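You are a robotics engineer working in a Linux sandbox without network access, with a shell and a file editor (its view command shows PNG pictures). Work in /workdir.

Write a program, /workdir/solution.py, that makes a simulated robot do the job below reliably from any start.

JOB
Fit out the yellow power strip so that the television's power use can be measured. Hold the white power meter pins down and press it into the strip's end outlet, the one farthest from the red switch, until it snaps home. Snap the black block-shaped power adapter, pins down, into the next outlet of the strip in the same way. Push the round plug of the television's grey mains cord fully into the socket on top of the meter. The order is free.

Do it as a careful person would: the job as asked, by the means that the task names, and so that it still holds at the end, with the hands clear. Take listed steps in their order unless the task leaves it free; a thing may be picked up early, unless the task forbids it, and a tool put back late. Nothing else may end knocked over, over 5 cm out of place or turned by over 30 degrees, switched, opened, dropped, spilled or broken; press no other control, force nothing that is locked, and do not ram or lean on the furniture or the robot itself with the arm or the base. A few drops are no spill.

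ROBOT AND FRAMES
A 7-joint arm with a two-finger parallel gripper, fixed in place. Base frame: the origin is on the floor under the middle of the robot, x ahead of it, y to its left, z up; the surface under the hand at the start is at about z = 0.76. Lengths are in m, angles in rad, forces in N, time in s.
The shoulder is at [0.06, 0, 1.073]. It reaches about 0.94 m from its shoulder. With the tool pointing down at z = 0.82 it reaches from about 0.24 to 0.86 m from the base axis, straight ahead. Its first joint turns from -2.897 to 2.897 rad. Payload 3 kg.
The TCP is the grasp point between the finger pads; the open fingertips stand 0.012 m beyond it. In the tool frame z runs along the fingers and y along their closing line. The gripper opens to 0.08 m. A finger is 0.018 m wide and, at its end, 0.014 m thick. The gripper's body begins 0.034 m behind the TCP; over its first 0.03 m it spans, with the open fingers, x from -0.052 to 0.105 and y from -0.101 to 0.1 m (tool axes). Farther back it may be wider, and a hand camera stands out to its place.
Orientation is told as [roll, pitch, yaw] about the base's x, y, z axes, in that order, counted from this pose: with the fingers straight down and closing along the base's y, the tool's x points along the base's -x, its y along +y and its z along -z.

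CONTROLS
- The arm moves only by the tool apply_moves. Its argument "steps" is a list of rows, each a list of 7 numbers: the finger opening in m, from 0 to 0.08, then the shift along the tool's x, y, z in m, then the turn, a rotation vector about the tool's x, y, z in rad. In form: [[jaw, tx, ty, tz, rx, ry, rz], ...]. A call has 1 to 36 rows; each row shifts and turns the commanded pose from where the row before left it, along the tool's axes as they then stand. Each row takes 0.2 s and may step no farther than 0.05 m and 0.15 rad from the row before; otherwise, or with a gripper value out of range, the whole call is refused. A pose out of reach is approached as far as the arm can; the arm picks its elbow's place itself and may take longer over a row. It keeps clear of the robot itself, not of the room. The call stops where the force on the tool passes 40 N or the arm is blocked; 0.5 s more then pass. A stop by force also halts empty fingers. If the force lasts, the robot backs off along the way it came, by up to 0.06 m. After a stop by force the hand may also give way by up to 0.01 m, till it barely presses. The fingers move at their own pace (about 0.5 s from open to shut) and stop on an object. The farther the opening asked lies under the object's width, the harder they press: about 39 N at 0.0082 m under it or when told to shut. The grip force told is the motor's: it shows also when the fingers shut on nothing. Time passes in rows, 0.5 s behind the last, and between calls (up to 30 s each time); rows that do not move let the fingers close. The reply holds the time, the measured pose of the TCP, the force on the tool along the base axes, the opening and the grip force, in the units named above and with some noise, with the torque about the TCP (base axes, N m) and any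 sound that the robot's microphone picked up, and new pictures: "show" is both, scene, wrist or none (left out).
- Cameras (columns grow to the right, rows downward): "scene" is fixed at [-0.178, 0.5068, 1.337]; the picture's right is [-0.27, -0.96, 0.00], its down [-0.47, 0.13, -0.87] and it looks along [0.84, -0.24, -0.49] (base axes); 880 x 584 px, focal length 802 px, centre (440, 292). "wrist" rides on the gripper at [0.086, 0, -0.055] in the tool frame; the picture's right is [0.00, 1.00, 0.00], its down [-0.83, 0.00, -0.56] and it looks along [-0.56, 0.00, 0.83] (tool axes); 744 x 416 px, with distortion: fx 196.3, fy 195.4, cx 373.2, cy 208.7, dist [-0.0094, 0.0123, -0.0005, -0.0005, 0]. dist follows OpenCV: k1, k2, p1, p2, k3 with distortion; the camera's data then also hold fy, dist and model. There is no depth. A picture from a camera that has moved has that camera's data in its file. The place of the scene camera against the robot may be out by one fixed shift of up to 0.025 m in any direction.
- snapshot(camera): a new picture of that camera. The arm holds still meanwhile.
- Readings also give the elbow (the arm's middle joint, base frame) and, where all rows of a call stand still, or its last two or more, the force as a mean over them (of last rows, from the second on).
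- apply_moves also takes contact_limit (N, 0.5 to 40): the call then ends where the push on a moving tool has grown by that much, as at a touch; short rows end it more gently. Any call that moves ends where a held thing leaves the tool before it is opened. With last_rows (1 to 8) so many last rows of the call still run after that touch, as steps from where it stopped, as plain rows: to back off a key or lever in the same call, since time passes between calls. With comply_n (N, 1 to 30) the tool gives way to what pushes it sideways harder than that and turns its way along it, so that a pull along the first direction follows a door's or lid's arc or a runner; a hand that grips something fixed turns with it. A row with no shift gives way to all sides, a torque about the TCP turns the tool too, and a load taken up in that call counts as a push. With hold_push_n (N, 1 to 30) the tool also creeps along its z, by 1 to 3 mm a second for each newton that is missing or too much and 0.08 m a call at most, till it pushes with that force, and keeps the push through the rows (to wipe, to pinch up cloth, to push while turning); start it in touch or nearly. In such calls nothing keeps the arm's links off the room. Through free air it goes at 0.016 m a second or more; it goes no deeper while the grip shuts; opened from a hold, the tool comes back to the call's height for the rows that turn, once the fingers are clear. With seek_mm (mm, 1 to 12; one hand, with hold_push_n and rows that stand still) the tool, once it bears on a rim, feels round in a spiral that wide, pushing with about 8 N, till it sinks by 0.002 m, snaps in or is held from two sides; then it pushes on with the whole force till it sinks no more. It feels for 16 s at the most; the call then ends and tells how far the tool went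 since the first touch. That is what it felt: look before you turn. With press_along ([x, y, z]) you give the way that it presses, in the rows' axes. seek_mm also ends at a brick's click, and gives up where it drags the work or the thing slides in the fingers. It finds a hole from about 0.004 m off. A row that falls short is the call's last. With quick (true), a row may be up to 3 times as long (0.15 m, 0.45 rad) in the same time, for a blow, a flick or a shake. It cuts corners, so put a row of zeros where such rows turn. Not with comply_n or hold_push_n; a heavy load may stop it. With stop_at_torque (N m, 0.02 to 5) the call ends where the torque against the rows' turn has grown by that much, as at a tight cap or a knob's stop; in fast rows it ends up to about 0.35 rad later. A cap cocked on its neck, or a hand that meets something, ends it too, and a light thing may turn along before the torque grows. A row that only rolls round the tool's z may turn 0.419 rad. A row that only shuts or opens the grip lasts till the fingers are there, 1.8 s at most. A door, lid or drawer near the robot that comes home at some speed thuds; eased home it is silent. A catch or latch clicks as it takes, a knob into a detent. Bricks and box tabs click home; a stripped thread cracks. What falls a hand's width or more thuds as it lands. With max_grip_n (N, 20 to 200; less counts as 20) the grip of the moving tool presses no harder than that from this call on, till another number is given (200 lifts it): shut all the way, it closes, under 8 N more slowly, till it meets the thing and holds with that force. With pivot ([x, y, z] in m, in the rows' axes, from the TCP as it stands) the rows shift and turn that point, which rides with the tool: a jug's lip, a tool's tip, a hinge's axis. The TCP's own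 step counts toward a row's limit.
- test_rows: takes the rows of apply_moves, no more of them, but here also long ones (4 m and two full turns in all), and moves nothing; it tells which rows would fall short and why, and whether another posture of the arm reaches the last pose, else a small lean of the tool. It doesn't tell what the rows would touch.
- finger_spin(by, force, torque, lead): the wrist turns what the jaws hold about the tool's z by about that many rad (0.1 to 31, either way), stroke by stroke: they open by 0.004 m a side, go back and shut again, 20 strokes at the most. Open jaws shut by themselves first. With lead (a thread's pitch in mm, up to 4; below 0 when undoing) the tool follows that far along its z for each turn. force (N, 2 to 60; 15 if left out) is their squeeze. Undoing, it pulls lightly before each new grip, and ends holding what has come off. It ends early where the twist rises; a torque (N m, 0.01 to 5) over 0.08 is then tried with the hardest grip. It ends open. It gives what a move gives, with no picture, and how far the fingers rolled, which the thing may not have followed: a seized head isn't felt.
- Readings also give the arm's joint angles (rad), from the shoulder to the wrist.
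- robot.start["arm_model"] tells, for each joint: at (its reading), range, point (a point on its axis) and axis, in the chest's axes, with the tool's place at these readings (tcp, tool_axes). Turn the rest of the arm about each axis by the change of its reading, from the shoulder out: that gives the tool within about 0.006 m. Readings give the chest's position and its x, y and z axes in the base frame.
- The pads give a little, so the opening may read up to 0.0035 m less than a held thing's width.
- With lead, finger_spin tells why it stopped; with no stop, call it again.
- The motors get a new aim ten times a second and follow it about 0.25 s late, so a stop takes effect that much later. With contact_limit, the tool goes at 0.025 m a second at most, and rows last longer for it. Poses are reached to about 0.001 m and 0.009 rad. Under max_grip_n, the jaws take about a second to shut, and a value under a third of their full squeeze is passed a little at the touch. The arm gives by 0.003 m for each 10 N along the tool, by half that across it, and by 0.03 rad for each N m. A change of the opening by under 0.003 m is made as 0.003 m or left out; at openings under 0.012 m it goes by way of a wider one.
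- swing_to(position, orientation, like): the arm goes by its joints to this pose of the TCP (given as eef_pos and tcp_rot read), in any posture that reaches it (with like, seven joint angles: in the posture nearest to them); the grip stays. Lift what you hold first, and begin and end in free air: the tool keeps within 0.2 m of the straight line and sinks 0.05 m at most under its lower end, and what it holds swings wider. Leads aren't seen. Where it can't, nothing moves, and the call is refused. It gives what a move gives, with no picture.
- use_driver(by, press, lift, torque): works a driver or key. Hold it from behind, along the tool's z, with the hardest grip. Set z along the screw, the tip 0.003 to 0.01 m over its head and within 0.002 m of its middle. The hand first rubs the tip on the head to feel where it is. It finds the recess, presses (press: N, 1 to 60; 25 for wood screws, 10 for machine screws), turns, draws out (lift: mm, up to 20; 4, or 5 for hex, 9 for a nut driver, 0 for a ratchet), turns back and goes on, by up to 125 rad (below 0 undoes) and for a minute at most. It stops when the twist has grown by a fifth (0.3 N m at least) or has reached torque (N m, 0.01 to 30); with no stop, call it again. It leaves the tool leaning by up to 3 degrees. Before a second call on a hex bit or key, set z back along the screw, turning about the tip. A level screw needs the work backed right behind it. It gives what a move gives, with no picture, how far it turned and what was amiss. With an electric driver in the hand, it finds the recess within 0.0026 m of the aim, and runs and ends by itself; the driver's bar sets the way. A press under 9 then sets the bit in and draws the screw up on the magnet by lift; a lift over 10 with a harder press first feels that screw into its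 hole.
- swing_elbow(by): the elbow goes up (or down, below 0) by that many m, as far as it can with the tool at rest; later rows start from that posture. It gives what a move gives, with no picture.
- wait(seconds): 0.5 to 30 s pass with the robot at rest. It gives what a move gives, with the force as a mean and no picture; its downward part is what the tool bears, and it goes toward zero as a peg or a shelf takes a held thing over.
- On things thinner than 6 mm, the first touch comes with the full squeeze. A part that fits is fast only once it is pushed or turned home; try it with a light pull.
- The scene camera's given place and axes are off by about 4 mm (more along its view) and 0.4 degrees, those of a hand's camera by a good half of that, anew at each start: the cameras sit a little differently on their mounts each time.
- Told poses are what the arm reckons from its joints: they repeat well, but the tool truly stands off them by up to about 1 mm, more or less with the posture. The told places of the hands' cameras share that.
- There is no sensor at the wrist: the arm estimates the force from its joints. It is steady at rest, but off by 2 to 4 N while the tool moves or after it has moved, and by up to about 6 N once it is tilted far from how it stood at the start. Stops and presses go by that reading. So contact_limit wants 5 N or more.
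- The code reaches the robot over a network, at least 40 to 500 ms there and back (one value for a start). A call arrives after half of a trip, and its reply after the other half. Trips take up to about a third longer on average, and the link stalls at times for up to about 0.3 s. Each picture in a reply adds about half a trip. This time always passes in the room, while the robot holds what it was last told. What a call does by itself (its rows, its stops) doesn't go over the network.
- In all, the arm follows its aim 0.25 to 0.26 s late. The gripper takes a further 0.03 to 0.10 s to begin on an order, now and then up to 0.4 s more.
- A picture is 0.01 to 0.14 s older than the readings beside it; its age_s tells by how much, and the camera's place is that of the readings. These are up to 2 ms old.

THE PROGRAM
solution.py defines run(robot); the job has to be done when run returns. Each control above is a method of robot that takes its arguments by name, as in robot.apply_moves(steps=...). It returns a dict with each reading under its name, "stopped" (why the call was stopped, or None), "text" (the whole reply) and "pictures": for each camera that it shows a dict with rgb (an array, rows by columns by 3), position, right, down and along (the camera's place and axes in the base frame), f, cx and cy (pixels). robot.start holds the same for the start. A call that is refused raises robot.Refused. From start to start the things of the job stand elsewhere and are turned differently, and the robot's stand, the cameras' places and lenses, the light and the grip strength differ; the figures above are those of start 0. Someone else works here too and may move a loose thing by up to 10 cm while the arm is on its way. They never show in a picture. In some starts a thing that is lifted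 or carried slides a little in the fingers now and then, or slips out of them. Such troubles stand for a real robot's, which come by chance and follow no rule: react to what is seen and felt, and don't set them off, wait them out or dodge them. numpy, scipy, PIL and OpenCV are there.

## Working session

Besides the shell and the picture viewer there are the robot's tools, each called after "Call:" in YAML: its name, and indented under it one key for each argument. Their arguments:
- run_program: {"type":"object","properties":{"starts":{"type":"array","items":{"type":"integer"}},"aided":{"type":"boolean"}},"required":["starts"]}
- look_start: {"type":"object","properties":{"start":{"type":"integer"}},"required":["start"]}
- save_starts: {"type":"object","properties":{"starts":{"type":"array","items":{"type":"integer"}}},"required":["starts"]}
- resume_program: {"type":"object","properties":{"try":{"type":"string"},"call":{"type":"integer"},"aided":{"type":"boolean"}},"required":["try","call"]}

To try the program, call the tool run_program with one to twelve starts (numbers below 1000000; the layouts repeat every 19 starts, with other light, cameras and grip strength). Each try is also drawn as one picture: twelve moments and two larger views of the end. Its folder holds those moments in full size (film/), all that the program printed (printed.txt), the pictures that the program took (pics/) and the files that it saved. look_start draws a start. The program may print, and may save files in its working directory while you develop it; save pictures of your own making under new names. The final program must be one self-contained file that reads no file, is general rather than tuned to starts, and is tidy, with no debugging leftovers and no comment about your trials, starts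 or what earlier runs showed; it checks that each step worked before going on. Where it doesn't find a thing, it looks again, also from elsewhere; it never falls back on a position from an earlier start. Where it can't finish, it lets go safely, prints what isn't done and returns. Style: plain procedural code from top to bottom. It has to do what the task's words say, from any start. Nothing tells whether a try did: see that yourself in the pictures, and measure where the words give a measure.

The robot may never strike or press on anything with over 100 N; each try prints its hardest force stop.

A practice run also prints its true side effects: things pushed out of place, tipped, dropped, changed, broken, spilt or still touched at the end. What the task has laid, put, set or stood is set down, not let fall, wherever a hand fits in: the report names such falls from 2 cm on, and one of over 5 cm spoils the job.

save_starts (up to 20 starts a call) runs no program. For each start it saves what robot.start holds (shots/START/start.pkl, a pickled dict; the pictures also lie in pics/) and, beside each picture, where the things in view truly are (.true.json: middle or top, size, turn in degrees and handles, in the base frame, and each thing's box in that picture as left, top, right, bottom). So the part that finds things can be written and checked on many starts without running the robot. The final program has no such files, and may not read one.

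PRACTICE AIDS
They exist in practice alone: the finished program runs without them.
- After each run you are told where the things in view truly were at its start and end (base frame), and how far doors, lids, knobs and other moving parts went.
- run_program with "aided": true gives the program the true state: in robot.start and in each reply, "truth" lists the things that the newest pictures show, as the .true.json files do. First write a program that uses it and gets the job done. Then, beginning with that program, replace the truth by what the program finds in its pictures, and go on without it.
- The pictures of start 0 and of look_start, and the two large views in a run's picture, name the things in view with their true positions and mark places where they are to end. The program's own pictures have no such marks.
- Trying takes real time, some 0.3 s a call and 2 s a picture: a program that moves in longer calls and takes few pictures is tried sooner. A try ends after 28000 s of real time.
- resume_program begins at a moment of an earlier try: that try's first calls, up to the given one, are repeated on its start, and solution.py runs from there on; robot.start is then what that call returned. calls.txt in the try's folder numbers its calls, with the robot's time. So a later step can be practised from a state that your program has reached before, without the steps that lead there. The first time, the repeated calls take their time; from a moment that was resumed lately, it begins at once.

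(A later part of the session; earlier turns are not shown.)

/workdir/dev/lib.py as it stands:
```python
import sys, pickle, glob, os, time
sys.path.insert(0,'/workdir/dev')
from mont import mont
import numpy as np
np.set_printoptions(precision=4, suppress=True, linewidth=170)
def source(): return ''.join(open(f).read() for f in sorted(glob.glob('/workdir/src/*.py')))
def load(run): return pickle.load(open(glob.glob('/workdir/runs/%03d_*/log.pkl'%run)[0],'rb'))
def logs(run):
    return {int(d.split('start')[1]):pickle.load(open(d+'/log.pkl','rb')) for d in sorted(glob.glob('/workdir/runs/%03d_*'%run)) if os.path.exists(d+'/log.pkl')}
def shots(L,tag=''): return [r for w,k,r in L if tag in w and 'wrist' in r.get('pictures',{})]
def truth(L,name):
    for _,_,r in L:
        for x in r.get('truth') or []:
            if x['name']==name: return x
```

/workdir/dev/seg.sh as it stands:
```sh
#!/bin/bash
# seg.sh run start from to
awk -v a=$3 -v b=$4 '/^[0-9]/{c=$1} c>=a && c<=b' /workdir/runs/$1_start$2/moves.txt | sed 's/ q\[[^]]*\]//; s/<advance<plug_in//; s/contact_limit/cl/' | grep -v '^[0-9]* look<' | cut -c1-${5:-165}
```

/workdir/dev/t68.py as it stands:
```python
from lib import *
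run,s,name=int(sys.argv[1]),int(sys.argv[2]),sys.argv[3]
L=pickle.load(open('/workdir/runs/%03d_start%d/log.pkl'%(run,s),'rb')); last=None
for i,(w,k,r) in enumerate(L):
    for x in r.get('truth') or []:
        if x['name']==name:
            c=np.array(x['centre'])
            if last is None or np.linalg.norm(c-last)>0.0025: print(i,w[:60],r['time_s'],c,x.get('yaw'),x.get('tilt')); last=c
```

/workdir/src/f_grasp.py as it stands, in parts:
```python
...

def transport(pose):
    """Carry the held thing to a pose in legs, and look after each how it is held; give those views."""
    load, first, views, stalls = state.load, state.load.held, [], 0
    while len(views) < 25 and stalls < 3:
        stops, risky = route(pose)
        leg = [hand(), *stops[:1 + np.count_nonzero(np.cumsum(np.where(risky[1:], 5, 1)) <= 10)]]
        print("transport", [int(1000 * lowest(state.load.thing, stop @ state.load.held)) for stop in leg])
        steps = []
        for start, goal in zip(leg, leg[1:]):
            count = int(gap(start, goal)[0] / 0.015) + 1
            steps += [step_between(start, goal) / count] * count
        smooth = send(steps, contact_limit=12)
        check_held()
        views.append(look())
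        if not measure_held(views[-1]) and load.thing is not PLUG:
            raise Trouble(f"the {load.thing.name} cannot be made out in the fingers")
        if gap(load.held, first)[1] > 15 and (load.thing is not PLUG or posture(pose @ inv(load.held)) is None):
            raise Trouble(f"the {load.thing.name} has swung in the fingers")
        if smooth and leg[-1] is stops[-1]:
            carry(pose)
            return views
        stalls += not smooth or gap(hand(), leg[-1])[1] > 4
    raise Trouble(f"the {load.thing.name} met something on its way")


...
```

View /workdir/runs/059_start3019/film.png

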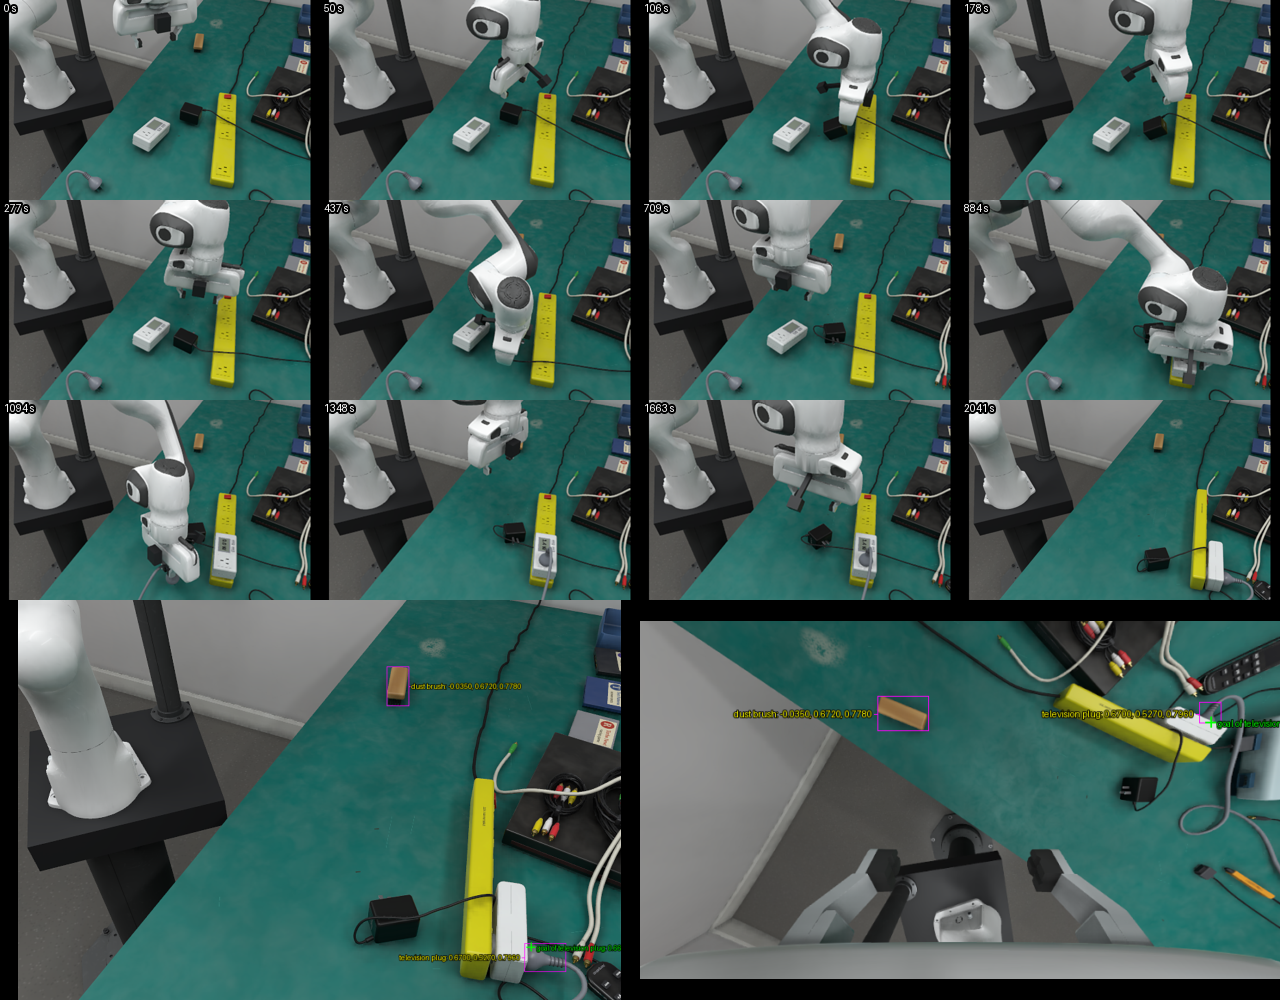

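```bash
cd /workdir; for f in runs/04[4-9]*/moves.txt runs/05[2-9]*/moves.txt; do awk -v f=$f '/^[0-9]/{c=$1} /## take/{t=$3; n=0} /## transport/{tr=$0; n++} /## held/{s=$0; gsub(/[][]/," ",s); split(s,a," "); if((a[6]>6||a[6]<-6||a[8]>10||a[8]<-10) && t!="television") printf "%s %s %s leg%d %s | %s\n", f, c, t, n, $0, tr} /afresh.*between/{if(t!="television") printf "%s %s %s leg%d SLIP | %s\n", f,c,t,n,tr}' $f; done | sed 's#runs/##; s#/moves.txt##; s/ *## */ /g; s/transport//' | cut -c1-160; dev/seg.sh 059 3019 796 826 150; cd dev; python3 t68.py 59 3019 'power board' | head
```

```text
044_start133 50 adapter leg1 held 0.84 [ -6.8  -0.6 -12.6   0.7   0.8  -1.8] |  [0, 10, 13, 13, 14, 24, 28, 41]
044_start138 142 power leg1 held 0.97 [  1.7  -0.1 -12.2  -0.7  -5.9   1.9] |  [-2, 11, 14, 14, 14, 12, 12, 12, 12, 12, 12, 12]
045_start146 134 power leg1 held 0.97 [  2.6  -0.8 -11.5   0.1   1.4  -0.1] |  [-2, 11, 14, 18, 21, 24, 25, 25, 20, 20, 20, 20]
046_start133 130 power leg1 held 0.94 [  3.7  -0.4 -11.9  -0.8  -4.3   1.4] |  [-2, 11, 14, 14, 14, 13, 12, 12, 12, 12, 12, 12]
046_start158 50 adapter leg1 held 0.93 [ -3.5  -0.7 -11.6   0.8   1.2  -1.5] |  [0, 10, 13, 13, 24, 27, 31, 41]
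046_start158 128 power leg1 held 0.92 [  3.2   0.2 -14.4  -0.5   1.3   1.4] |  [-2, 11, 14, 14, 14, 13, 12, 12, 12, 23, 25, 28]
047_start1904 134 power leg1 held 0.96 [  2.4  -0.2 -15.1   0.    1.1   0.8] |  [-2, 11, 14, 14, 14, 13, 12, 12, 12, 12, 12, 12]
048_start1911 50 adapter leg1 held 0.98 [ -4.3  -0.6 -13.3   0.1  -0.3  -0.5] |  [0, 10, 13, 13, 19, 24, 28]
048_start1916 141 power leg1 held 0.97 [  1.7  -0.3 -14.9   0.   -0.2   1.1] |  [-2, 11, 12, 12, 12, 12, 12, 12, 12]
048_start1918 54 adapter leg3 held 0.73 [  7.9   0.3 -34.9   0.8 -60.4  -0.3] |  [45, 44, 45, 45]
049_start1916 136 power leg1 held 0.97 [  0.2  -0.4 -15.8   0.2  -0.2  -0.4] |  [-2, 11, 12, 12, 12, 12, 12, 12, 12]
049_start1916 187 power leg1 held 0.86 [  7.6  -0.5 -18.9  -0.6  -5.4   2.9] |  [-2, 11, 14, 14, 14, 13, 12, 13, 16, 17, 22, 25]
052_start2010 152 power leg1 held 0.96 [  3.    0.  -11.   -0.5  -3.8   1.2] |  [-1, 11, 14, 14, 14, 12, 12, 12, 12, 12, 12, 12]
052_start2010 154 power leg2 held 0.77 [-0.1  0.6 -6.1 -0.2 -4.   0.7] |  [1, 10, 13, 13, 28, 32, 41, 45]
052_start2017 131 power leg1 held 0.96 [  3.9  -0.3 -13.4  -0.6  -1.3   1.2] |  [-2, 11, 14, 14, 14, 13, 12, 12, 12, 12, 12, 12]
058_start3002 132 power leg1 held 0.97 [  1.9   1.  -12.3  -0.8  -3.1   0.9] |  [-1, 11, 14, 14, 13, 12, 12, 12, 12, 12, 12, 12]
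058_start3004 133 power leg1 held 0.97 [  1.1  -0.1 -15.1  -0.3   0.3   2.3] |  [-1, 11, 14, 14, 13, 12, 12, 12, 12, 12, 12, 12]
058_start3005 54 adapter leg1 held 0.95 [ -5.1   0.7 -15.2   0.9   7.   -0.4] |  [0, 10, 13, 13, 19, 24, 28]
058_start3008 54 adapter leg3 held 0.03 [-0.1 -0.  -0.1 -0.  15.6 -0. ] |  [44, 44, 45, 45]
058_start3008 58 adapter leg5 held 0.04 [ 0.   0.  -0.1 -0.  20.4  0. ] |  [44, 45, 47]
058_start3008 62 adapter leg6 held 0.07 [ 0.3  0.1 -0.2  0.  27.4  0. ] |  [47, 49, 49, 49]
058_start3008 64 adapter leg7 held 0.66 [ 35.9  -0.1 -26.2   0.4 -52.1  -0.1] |  [49, 49, 49, 49]
058_start3011 58 adapter leg1 held 0.98 [-19.6   0.8 -14.5   0.2  29.8   1.1] |  [0, 10, 13, 13, 19, 24, 28]
059_start3008 50 adapter leg1 held 0.88 [-1.4 -0.2 -9.   0.1  0.7 -0.3] |  [0, 10, 14, 14, 19, 24, 28]
059_start3013 50 adapter leg1 held 0.97 [-22.3  -0.7 -16.8  -0.3  25.7  -0.5] |  [0, 10, 13, 13, 23, 27, 31]
059_start3015 50 adapter leg1 held 0.62 [-10.1   0.2 -27.3   0.4  17.5   0.7] |  [0, 10, 13, 13, 13, 24, 28]
059_start3015 603 adapter leg1 held 0.49 [-1.4  0.2 -1.8  0.5 23.1 -0.4] |  [0, 10, 11, 11, 11, 11, 11, 11, 11, 11, 11, 11]
059_start3015 606 adapter leg2 held 0.88 [ 11.    0.7  -2.9   0.3 -27.1  -0.4] |  [3, 11, 11, 12, 12, 12, 12, 12, 12, 12, 12, 12]
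059_start3016 133 power leg2 held 0.88 [  6.3   0.4 -22.3  -0.2  -9.1   3.5] |  [13, 10, 12, 12, 35, 53, 55, 58, 59, 60, 63, 62]
059_start3019 50 adapter leg1 held 1.0 [ -7.6  -0.4 -25.2   0.5   0.9  -0.2] |  [0, 10, 13, 13, 14, 24, 28, 40]
059_start3019 51 adapter leg2 SLIP |  [15, 25, 36, 41]
059_start3019 330 power leg1 SLIP |  [-2, 52, 56, 59, 58, 57, 56, 12, 12, 12, 12, 12]
059_start3019 372 power leg1 SLIP |  [-3, 28, 52, 55, 59, 58, 60, 64, 68, 72, 74, 76]
059_start3019 415 power leg1 held 0.99 [  3.5  -0.9 -16.   -0.1   0.6   0.2] |  [-2, 47, 51, 54, 57, 56, 60, 64, 68, 70, 72, 71]
059_start3021 53 adapter leg3 SLIP |  [43, 44, 45, 45]
059_start3021 97 adapter leg2 SLIP |  [33, 42, 44, 44]
796 travel<take<turn_over {} n0 | t1677 p[0.4524, 0.3701, 1.0106] r[-0.1 11.1 15.4] F[-0.3, 0.8, -0.2] op0.08  
797 move<travel<take<turn_over<advance {} n4 | t1679 p[0.4531, 0.37, 0.8648] r[-0.3 10.6 15. ] F[0.0, -1.2, 0.8] op0.08  
   ## unmoved 0.86 [  1.  -0.  -0.  -6. -33.  -7.]
799 move<take<turn_over {'cl': 10} n2 | t1684 p[0.452, 0.3697, 0.7948] r[-0.5 10.6 15.3] F[-0.1, -0.9, 2.4] op0.08  
800 move<take<turn_over {'cl': 10} n1 | t1685 p[0.4521, 0.3699, 0.7931] r[-0.4 11.  15.3] F[-0.7, -0.9, 2.5] op0.08  
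   ## unmoved 0.97 [  0.  -3.  -2. -77. -23.  10.]
802 set_jaw<take<turn_over<advance {} n4 | t1688 p[0.4521, 0.3698, 0.7932] r[-0.5 11.2 15.2] F[-0.7, -0.5, 3.5] op0.0654  
   ## transport [0, 10, 10, 10, 10, 10, 10, 10, 10, 11, 11, 11]
803 transport<set_down<turn_over {'cl': 12} n11 | t1692 p[0.4505, 0.3781, 0.8108] r[-1.7 -2.6 52.6] F[-0.6, 0.0, -2.7] op0.0654  
   ## held 0.66 [ 1.3 -0.2  0.6 -0.3  1.4  0.6]
   ## transport [11, 12, 12, 12, 12, 12, 12, 12, 12, 12, 12, 12]
805 transport<set_down<turn_over {'cl': 12} n11 | t1697 p[0.4481, 0.3855, 0.8176] r[-16.7  -4.4  90.8] F[-0.1, 0.6, -1.7] op0.0654  
   ## held 0.82 [ 0.7 -0.3  0.2 -0.5 -1.   0.8]
   ## transport [12, 12, 12, 12, 12, 11, 11, 11, 11, 11, 12, 12]
807 transport<set_down<turn_over {'cl': 12} n11 | t1702 p[0.4461, 0.3938, 0.8166] r[-29.3  11.5 123.9] F[0.6, -0.9, -2.4] op0.0654  
   ## held 0.87 [ 0.7 -0.3  0.1 -0.4 -2.   1.1]
   ## transport [12, 12, 12, 12, 12, 12, 12, 12, 12, 12, 12, 12]
809 transport<set_down<turn_over {'cl': 12} n11 | t1707 p[0.4441, 0.4028, 0.8167] r[-26.8  37.  154.5] F[-0.5, 0.1, -2.2] op0.0654  
   ## held 0.91 [ 0.7  0.1  0.3  0.1 -1.   0.6]
   ## transport [12, 12, 12, 12, 12, 12, 12, 12, 12, 10]
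811 transport<set_down<turn_over {'cl': 12} n9 | t1711 p[0.4437, 0.4094, 0.8067] r[  -2.7   53.6 -169.6] F[-0.6, 0.6, -2.1] op0.0642  
   ## held 0.97 [ 0.1  0.3 -0.3  0.9  2.  -0.9]
813 move<carry<transport<set_down<turn_over {'cl': 12} n1 | t1714 p[0.4434, 0.4085, 0.807] r[  -3.3   55.7 -168.8] F[-0.8, -0.6, -1.6] op0.0642  
814 move<set_down<turn_over {'cl': 5} n12 | t1716 p[0.4435, 0.4084, 0.7968] r[  -3.3   55.7 -168.8] F[-0.6, 0.5, -0.2] op0.064 stopped in row 8: the f
815 set_jaw<let_go<turn_over<advance {} n4 | t1718 p[0.4434, 0.4084, 0.7968] r[  -3.2   55.7 -168.7] F[-0.5, 0.1, 0.9] op0.08  
816 move<let_go<turn_over {} n4 | t1720 p[0.4434, 0.4057, 0.866] r[  -2.8   55.6 -168.4] F[-1.3, -0.7, -3.0] op0.08  
817 move<travel<look<inspect_strip<inspect_strip {} n4 | t1722 p[0.4434, 0.4059, 1.0101] r[  -2.4   55.5 -168.1] F[0.1, 1.3, -4.0] op0.08  
818 travel<look<inspect_strip<inspect_strip<inspect<find {} n0 | t1726 p[0.4994, 0.4926, 1.0111] r[   0.3   19.8 -145.5] F[-0.1, -1.7, 0.9] op0.08  th
819 move<travel<look<inspect_strip<inspect_strip {} n2 | t1728 p[0.4998, 0.4931, 0.9558] r[  -0.3   20.6 -145.1] F[-1.4, 0.5, 1.2] op0.08  
821 move<travel<look<inspect_strip<inspect_strip {} n2 | t1730 p[0.5007, 0.4919, 1.0104] r[  -0.3   20.5 -145.2] F[-1.1, -0.6, -0.6] op0.08  
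822 travel<look<inspect_strip<inspect_strip<inspect<find {} n0 | t1733 p[0.5497, 0.4596, 1.0107] r[ -0.1   0.  139.7] F[-0.3, 1.1, 1.1] op0.08  
823 move<travel<look<inspect_strip<inspect_strip {} n2 | t1734 p[0.5499, 0.4589, 0.957] r[ -0.1   0.  139.8] F[0.6, 0.2, 1.0] op0.08  
825 move<travel<look<inspect_strip<inspect_strip {} n2 | t1737 p[0.5499, 0.4593, 1.0099] r[ -0.1   0.  139.8] F[-1.4, 0.4, 0.4] op0.08  
826 travel<look<inspect_strip<inspect_strip<inspect<find {} n0 | t1740 p[0.4999, 0.4922, 1.0113] r[-0.1 14.8 74.3] F[-0.7, 0.0, -0.2] op0.08  
0 start 0.0 [0.479 0.508 0.777] -33.0 0
817 move<travel<look<inspect_strip<inspect_strip 1721.8 [0.502 0.543 0.792] -34.0 86
```

```bash
cd /workdir; ls; ls dev; wc -l src/*; cat dev/final.sh dev/build.sh
```

```text
dev
pics
runs
shots
solution.py
src
start0
v
base0.py
build.sh
cam0.py
d1.py
d2.py
d3.py
d4.py
d5.py
d6.py
d7.py
d8.py
d9.py
e1.py
e2.py
e3.py
e4.py
e5.py
e6.py
e7.py
e8.py
ed.py
ends.py
final.sh
kin0.py
lib.py
logger.py
mkres.py
mont.py
mv.sh
pr.sh
q.sh
r.sh
replay.py
res.py
res2.py
res3.py
s.sh
seg.sh
t1.py
t10.py
t11.py
t12.py
t13.py
t14.py
t15.py
t16.py
t2.py
t20.py
t21.py
t22.py
t23.py
t24.py
t25.py
t26.py
t27.py
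t28.py
t29.py
t3.py
t30.py
t31.py
t32.py
t33.py
t34.py
t35.py
t36.py
t37.py
t38.py
t39.py
t4.py
t40.py
t41.py
t42.py
t43.py
t44.py
t45.py
t46.py
t47.py
t5.py
t50.py
t51.py
t52.py
t53.py
t54.py
t55.py
t56.py
t57.py
t58.py
t59.py
t6.py
t60.py
t61.py
t62.py
t63.py
t64.py
t65.py
t66.py
t67.py
t68.py
t69.py
t7.py
t70.py
t8.py
t9.py
wr.py
   18 src/a_head.py
   76 src/b_geom.py
   63 src/b_things.py
  166 src/c_arm.py
  215 src/d_see.py
  244 src/e_find.py
  465 src/f_grasp.py
  107 src/f_plug.py
  108 src/g_insert.py
  132 src/h_main.py
 1594 total
#!/bin/bash
cd /workdir; cat src/*.py | grep -v '^ *print("[a-z]' > ${1:-solution.py}; python3 -c "exec(open('${1:-solution.py}').read())"
#!/bin/bash
cd /workdir; cat src/*.py $1 dev/logger.py > solution.py; python3 -c "exec(open('solution.py').read())"
```

```bash
cd /workdir; cat src/a_head.py src/b_geom.py src/b_things.py src/c_arm.py
```

```text
"""Plug the adapter and the power meter into the strip, and the television into the meter.

Poses are 4x4 matrices, lengths are in metres and angles in degrees unless a name says otherwise.
The frame of each of the three things lies in its face, amid its pins, with the pins along -z;
a socket's frame lies in its plate. A thing is home when it has snapped and its frame meets its socket's.
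"""
from collections import deque
from contextlib import suppress
from itertools import islice, product
from types import SimpleNamespace

import cv2
import numpy as np
from numpy.linalg import inv, norm
from scipy.ndimage import gaussian_filter1d, maximum_filter1d, rank_filter
from scipy.optimize import least_squares
from scipy.spatial.transform import Rotation

# ---------------------------------------------------------------- geometry

def frame(position=(0, 0, 0), axes=np.eye(3)):
    pose = np.eye(4)
    pose[:3, :3], pose[:3, 3] = axes, position
    return pose


def shift(x=0.0, y=0.0, z=0.0):
    return frame((x, y, z))


def turn(axis, degrees):
    return frame(axes=Rotation.from_euler(axis, degrees, degrees=True).as_matrix())


def nudge(step):
    """The pose of a shift followed by a rotation vector."""
    return frame(step[:3], cv2.Rodrigues(np.asarray(step[3:], float))[0])


def step_between(a, b):
    """The shift and rotation vector, in the axes of a, that lead from a to b."""
    change = inv(a) @ b
    return np.r_[change[:3, 3], Rotation.from_matrix(change[:3, :3]).as_rotvec()]


def gap(a, b):
    """The distance and the angle between two poses."""
    step = step_between(a, b)
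    return norm(step[:3]), np.degrees(norm(step[3:]))


def place(pose, points):
    return np.asarray(points) @ pose[:3, :3].T + pose[:3, 3]


def heading(vector):
    return np.degrees(np.arctan2(vector[1], vector[0]))


def level(vector):
    """The level unit vector with the same heading."""
    return turn("z", heading(vector))[:3, 0]


def tilt_of(pose):
    """The angle between a pose's z axis and the vertical."""
    return np.degrees(np.arccos(np.clip(pose[2, 2], -1, 1)))


def wrap(degrees):
    return (degrees + 180) % 360 - 180


def block(low, high, radius=0.0):
    """Points whose hull is a box with rounded edges."""
    low, high = np.array(low) + radius, np.array(high) - radius
    octant = np.array([(i, j, 3 - i - j) for i in range(4) for j in range(4 - i)], float)
    octant *= radius / norm(octant, axis=1, keepdims=True)
    signs = [np.array([x, y, z]) for x in (-1, 1) for y in (-1, 1) for z in (-1, 1)]
    return np.unique(np.vstack([np.where(s > 0, high, low) + s * octant for s in signs]), axis=0)


def lattice(low, high, grain=0.01):
    """Points that fill a box."""
    ticks = [np.linspace(a, b, int((b - a) / grain) + 2) for a, b in zip(low, high)]
    return np.stack(np.meshgrid(*ticks), -1).reshape(-1, 3)


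def lathe(profile):
    """Points of a body turned about z, from (radius, height) pairs."""
    angles = np.radians(np.arange(0, 360, 12))
    return np.array([(r * np.cos(a), r * np.sin(a), z) for r, z in profile for a in angles])


# ---------------------------------------------------------------- shapes

PINS = np.array([(-0.007, 0.0054, 0), (0.007, 0.0054, 0), (0, -0.0086, 0)])
PIN_LENGTH = 0.016
BLADES = [block(pin - (0.0009, 0.003, 0.0155), pin + (0.0009, 0.003, 0)) for pin in PINS]
PLATE_HEIGHT = 0.035
SEATED = 0.0035  # a thing that has snapped home is measured no higher than this over its plate
CEILING = 0.13  # no loose thing on the table is taller
GRAIN = 0.005  # of the height map
END_OUTLET, NEXT_OUTLET, LAST_OUTLET = np.eye(4), shift(x=-0.1282), shift(x=-0.2514)
METER_SOCKET = shift(0.0018, -0.0003, 0.044)
SOCKETS = [END_OUTLET, NEXT_OUTLET, LAST_OUTLET, END_OUTLET @ METER_SOCKET]
NECK, NECK_WIDTH = (0, 0, 0.042), 0.0108
METER_KEYS = np.array([(-0.077, 0.011, 0.04), (-0.031, 0.027, 0.049)])
CORD_ARCH = lattice((-0.02, -0.02, 0.05), (0.02, 0.02, 0.095))  # where the stiff cord bends behind the plug
CORD_STUB = block((-0.0205, 0.032, 0.037), (-0.0165, 0.041, 0.041))

# seat: where it belongs, in the strip's frame; parts: convex pieces of the shape;
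# channel and sign: the colour step at its edge (0: either way);
# mark, girth, anchor: the patch by which it is spotted, the patch's radius and where that lies;
# rests: the attitudes in which it may lie, each tried at every yaw_step;
# stages: how it may be set down after a tumble, as (steps left to stand on its pins, axis, angles).
STRIP = SimpleNamespace(
    name="power strip", channel="yellow", sign=1,
    parts=[block((-0.325, -0.031, -0.035), (0.035, 0.031, -0.001), 0.006)], feet=[],
    mark=lambda view: view.red > 0.15, girth=(0.006, 0.02), anchor=(-0.301, 0, 0),
    rests=[np.eye(4)], yaw_step=10)
ADAPTER = SimpleNamespace(
    name="adapter", seat=NEXT_OUTLET, channel="bright", sign=-1,
    parts=[block((-0.0233, -0.0341, 0.0007), (0.0233, 0.0289, 0.0453), 0.0035)], feet=BLADES,
    mark=lambda view: (view.bright < 0.45) | (view.bright < 0.75) & (view.pale > 0.35 * view.bright),
    girth=(0.014, 0.042), anchor=(0, -0.002, 0.023),
    rests=[np.eye(4), turn("x", 90), turn("y", 90), turn("x", 35), turn("y", 35)], yaw_step=36,
    stages=[(0, "x", [0]), (0.5, "x", [37, -37]), (0.6, "y", [45, -45]), (1, "x", [90]), (1, "y", [90, -90])])
METER = SimpleNamespace(
    name="power meter", seat=END_OUTLET, channel="pale", sign=1,
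    parts=[block((-0.0968, -0.03, 0.004), (0.0287, 0.03, 0.0428), 0.0042)], feet=BLADES,
    mark=lambda view: view.pale > 0.6, girth=(0.014, 0.045), anchor=(-0.034, 0, 0.023),
    rests=[turn("y", -14), turn("x", 90), turn("x", 180), turn("x", 35), turn("y", 90)], yaw_step=36,
    stages=[(0, "y", [-14]), (0.1, "y", [10]), (0.6, "x", [50, -50]), (1, "y", [90, -90]), (2, "x", [90, -90])])
PLUG = SimpleNamespace(
    name="television plug", seat=END_OUTLET @ METER_SOCKET, channel="pale", sign=0,
    parts=[lathe([(0.0178, 0), (0.0183, 0.003), (0.0179, 0.008), (0.0165, 0.013), (0.0137, 0.018), (0.0095, 0.023)]),
           lathe([(0.0095, 0.023), (0.0067, 0.03)]), lathe([(0.0067, 0.03), (0.0056, 0.05)])], feet=BLADES,
    mark=lambda view: view.pale > 0.28, girth=(0.012, 0.026), anchor=(0, 0, 0.01),
    rests=[turn("y", 10), turn("y", 45), turn("y", 80), turn("y", 107)], yaw_step=45,
    stages=[(0, "y", [0]), (0.3, "y", [20]), (0.7, "y", [45]), (1.2, "y", [70]), (2, "y", [105])])
THINGS = (ADAPTER, METER, PLUG)

# The hand, in the tool's frame; the finger is drawn with its pad at y = 0.
FINGER = [block((-0.009, 0, -0.01), (0.009, 0.014, 0.012)),
          np.vstack([block((-0.009, 0.008, 0), (0.009, 0.015, 0.001)),
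                     block((-0.012, 0.008, -0.036), (0.012, 0.03, -0.035))])]
CAMERA = np.array([0.086, 0.0, -0.055])
BODY = np.vstack([lattice((-0.02, -0.1, -0.05), (0.02, 0.1, -0.034), 0.012),
                  lattice((-0.032, -0.1, -0.09), (0.032, 0.1, -0.05), 0.015),
                  lattice((-0.052, -0.03, -0.09), (-0.03, 0.03, -0.038)),
                  place(frame(CAMERA) @ turn("y", -34), lattice((-0.02, -0.02, -0.038), (0.02, 0.02, 0.002)))])
WRIST = lathe([(0.06, -0.13), (0.06, -0.17), (0.07, -0.21), (0.07, -0.25), (0.07, -0.29)])
PALM_EDGE = (0.02, 0, -0.036)
LINE_OF_SIGHT = lattice((0.025, -0.008, -0.03), (0.06, 0.008, 0.005))


# ---------------------------------------------------------------- the arm

state = SimpleNamespace()
OPEN, SHUT = 0.08, 0.0
DOWN = turn("y", 180)
CARRY_STRIDE = 0.012
ELBOW_UP, ELBOW_ASIDE = 0.1, 1.3  # how far the third joint may turn, in rad


class Trouble(Exception):
    """A step did not work; the words say why."""


class OutOfReach(Trouble):
    pass


def tool_at(position, yaw, lean=0.0):
    """A tool pose with level jaws; a lean above zero lowers the camera's side."""
    return frame(position) @ turn("z", yaw) @ turn("y", -lean) @ DOWN


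def tool_of(reply):
    return frame(reply["eef_pos"], Rotation.from_euler("xyz", reply["tcp_rot"]).as_matrix()) @ DOWN


def hand():
    return tool_of(state.reply)


def lean_and_yaw(tool):
    """A tool's attitude as a yaw, followed by a rotation vector about a level axis."""
    axis = np.cross([0, 0, -1], tool[:3, 2])
    lean = axis / np.sinc(np.arccos(np.clip(-tool[2, 2], -1, 1)) / np.pi)
    return lean, heading((nudge(np.r_[0, 0, 0, -lean]) @ tool @ DOWN)[:3, 0])


def arm_pose(joints):
    """The tool's pose and Jacobian at these joint angles."""
    model, pose, axes, points = state.model, frame(state.chest), [], []
    for angle, at, axis, point in zip(joints, model["at"], model["axis"], model["point"]):
        axes.append(pose[:3, :3] @ axis)
        points.append(place(pose, point))
        swing = cv2.Rodrigues(np.array(axis) * (angle - at))[0]
        pose = pose @ frame(point - swing @ point, swing)
    pose = pose @ frame(model["tcp"], np.transpose(model["tool_axes"]))
    return pose, np.vstack([np.cross(axes, pose[:3, 3] - points).T, np.transpose(axes)])


def posture(goal, margin=0.06):
    """Joint angles that reach this tool pose with the elbow up, or None."""
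    low, high = np.transpose(state.model["range"]) + [[margin], [-margin]]
    low[2], high[2] = -state.swivel, state.swivel
    azimuth = heading(goal[:3, 3] - state.model["point"][0])
    middle = np.degrees(low[6] + high[6]) / 2
    roll = middle + wrap(azimuth - lean_and_yaw(goal)[1] - middle)
    joints = np.clip([np.radians(azimuth), 0.5, 0, 1.6, 0, 1.0, np.radians(roll)], low, high)
    weight = np.array([1, 1, 1, 0.3, 0.3, 0.3])
    for _ in range(25):
        pose, jacobian = arm_pose(joints)
        error = weight * np.r_[goal[:3, 3] - pose[:3, 3], cv2.Rodrigues(goal[:3, :3] @ pose[:3, :3].T)[0].ravel()]
        if norm(error) < 5e-4:
            return joints
        freedom = np.array([1, 1, 0.1, 1, 1, 1, 1])
        for _ in range(2):
            effect = jacobian * weight[:, None] * freedom
            change = freedom * (effect.T @ np.linalg.solve(effect @ effect.T + 4e-4 * np.eye(6), error))
            at_stop = joints == np.where(change > 0, high, low)
            freedom = np.where(at_stop, 0, 1) if at_stop.any() else freedom
        joints = np.clip(joints + change * min(1, 0.5 / (abs(change).max() + 1e-9)), low, high)
    return None


def way_between(start, goal, stride=0.045, twist=0.13):
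    """Evenly spaced tool poses from near the hand to the goal, turning the way that the wrist allows."""
    (lean0, yaw0), (lean1, yaw1) = lean_and_yaw(start), lean_and_yaw(goal)
    spin, now = wrap(yaw1 - yaw0), state.reply["joint angles"]
    then = posture(goal, margin=0) if abs(spin) > 20 else None
    if then is not None:
        roll = np.degrees(then[6] - now[6] + then[4] * np.cos(then[5]) - now[4] * np.cos(now[5]))
        allowed = heading(goal[:3, 3]) - heading(start[:3, 3]) - roll
        spin = allowed + wrap(spin - allowed)
    line = goal[:3, 3] - start[:3, 3]
    count = int(max(norm(line) / stride, np.hypot(np.radians(spin), norm(lean1 - lean0)) / twist)) + 1
    return [nudge(np.r_[start[:3, 3] + line * t, lean0 + (lean1 - lean0) * t]) @ turn("z", yaw0 + spin * t) @ DOWN
            for t in np.linspace(0, 1, count + 1)]


def send(steps, **options):
    """Run steps of the tool with the present jaw setting; tell whether all of them ran."""
    for first in range(0, len(steps), 36):
        rows = [[state.jaw, *map(float, step)] for step in steps[first:first + 36]]
        state.reply = state.robot.apply_moves(steps=rows, **options)
        if "snap" in str(state.reply.get("heard")):
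            state.snapped.add(state.task)
        if state.reply["stopped"]:
            return False
    return True


def has_snapped():
    return state.task in state.snapped


def rest(rows, **options):
    return send(np.zeros((rows, 6)), **options)


def set_jaw(opening):
    state.jaw = opening
    rest(4)


def move(goal, stride=0.045, twist=0.13, within=0.004, **options):
    """Go straight to a tool pose; tell whether the hand got there."""
    for _ in range(3):
        way = way_between(hand(), goal, stride, twist)
        if not send([step_between(a, b) for a, b in zip(way, way[1:])], **options):
            return False
        distance, angle = gap(hand(), goal)
        if distance < within and angle < 1.0:
            return True
    return distance < 2 * within + 0.002 and angle < 3.0


def raised(pose, height):
    """The pose, lifted to this height above the table if it is lower."""
    return shift(z=max(0, state.table + height - pose[2, 3])) @ pose


def drawn_in(tool):
    """The tool pose, drawn toward the robot until it is in reach."""
    inward = -level(tool[:3, 3])
    for back in np.arange(0, 0.3, 0.02):
        if posture(frame(back * inward) @ tool) is not None:
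            return frame(back * inward) @ tool
    raise OutOfReach("a place is out of reach")


def travel(goal):
    """Take the empty hand to a tool pose, well above the things on the table."""
    over = drawn_in(raised(goal, state.headroom))
    if hand()[2, 3] < state.table + state.headroom - 0.01:
        lifted = raised(hand(), state.headroom)
        with suppress(OutOfReach):
            lifted = drawn_in(lifted)
        move(lifted, within=0.01)
    orientation = Rotation.from_matrix((over @ DOWN)[:3, :3]).as_euler("xyz")
    try:
        state.reply = state.robot.swing_to(position=over[:3, 3].tolist(), orientation=orientation.tolist(),
                                           like=posture(over).tolist())
    except state.robot.Refused:
        move(over)
    if gap(hand(), goal)[0] > 0.004 and not move(goal):
        raise Trouble("the hand was stopped on its way")


def begin(robot):
    state.robot, state.reply, state.jaw = robot, robot.start, OPEN
    state.model, state.chest = robot.start["arm_model"], robot.start["chest position"]
    state.table, state.headroom, state.mount = 0.76, 0.2, np.eye(4)
    state.places, state.views, state.load, state.calibrated = {}, deque(maxlen=16), None, False
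    state.task, state.snapped, state.home = None, set(), []
    state.blocked, state.barred, state.remedy, state.swivel = [], False, None, ELBOW_UP
```

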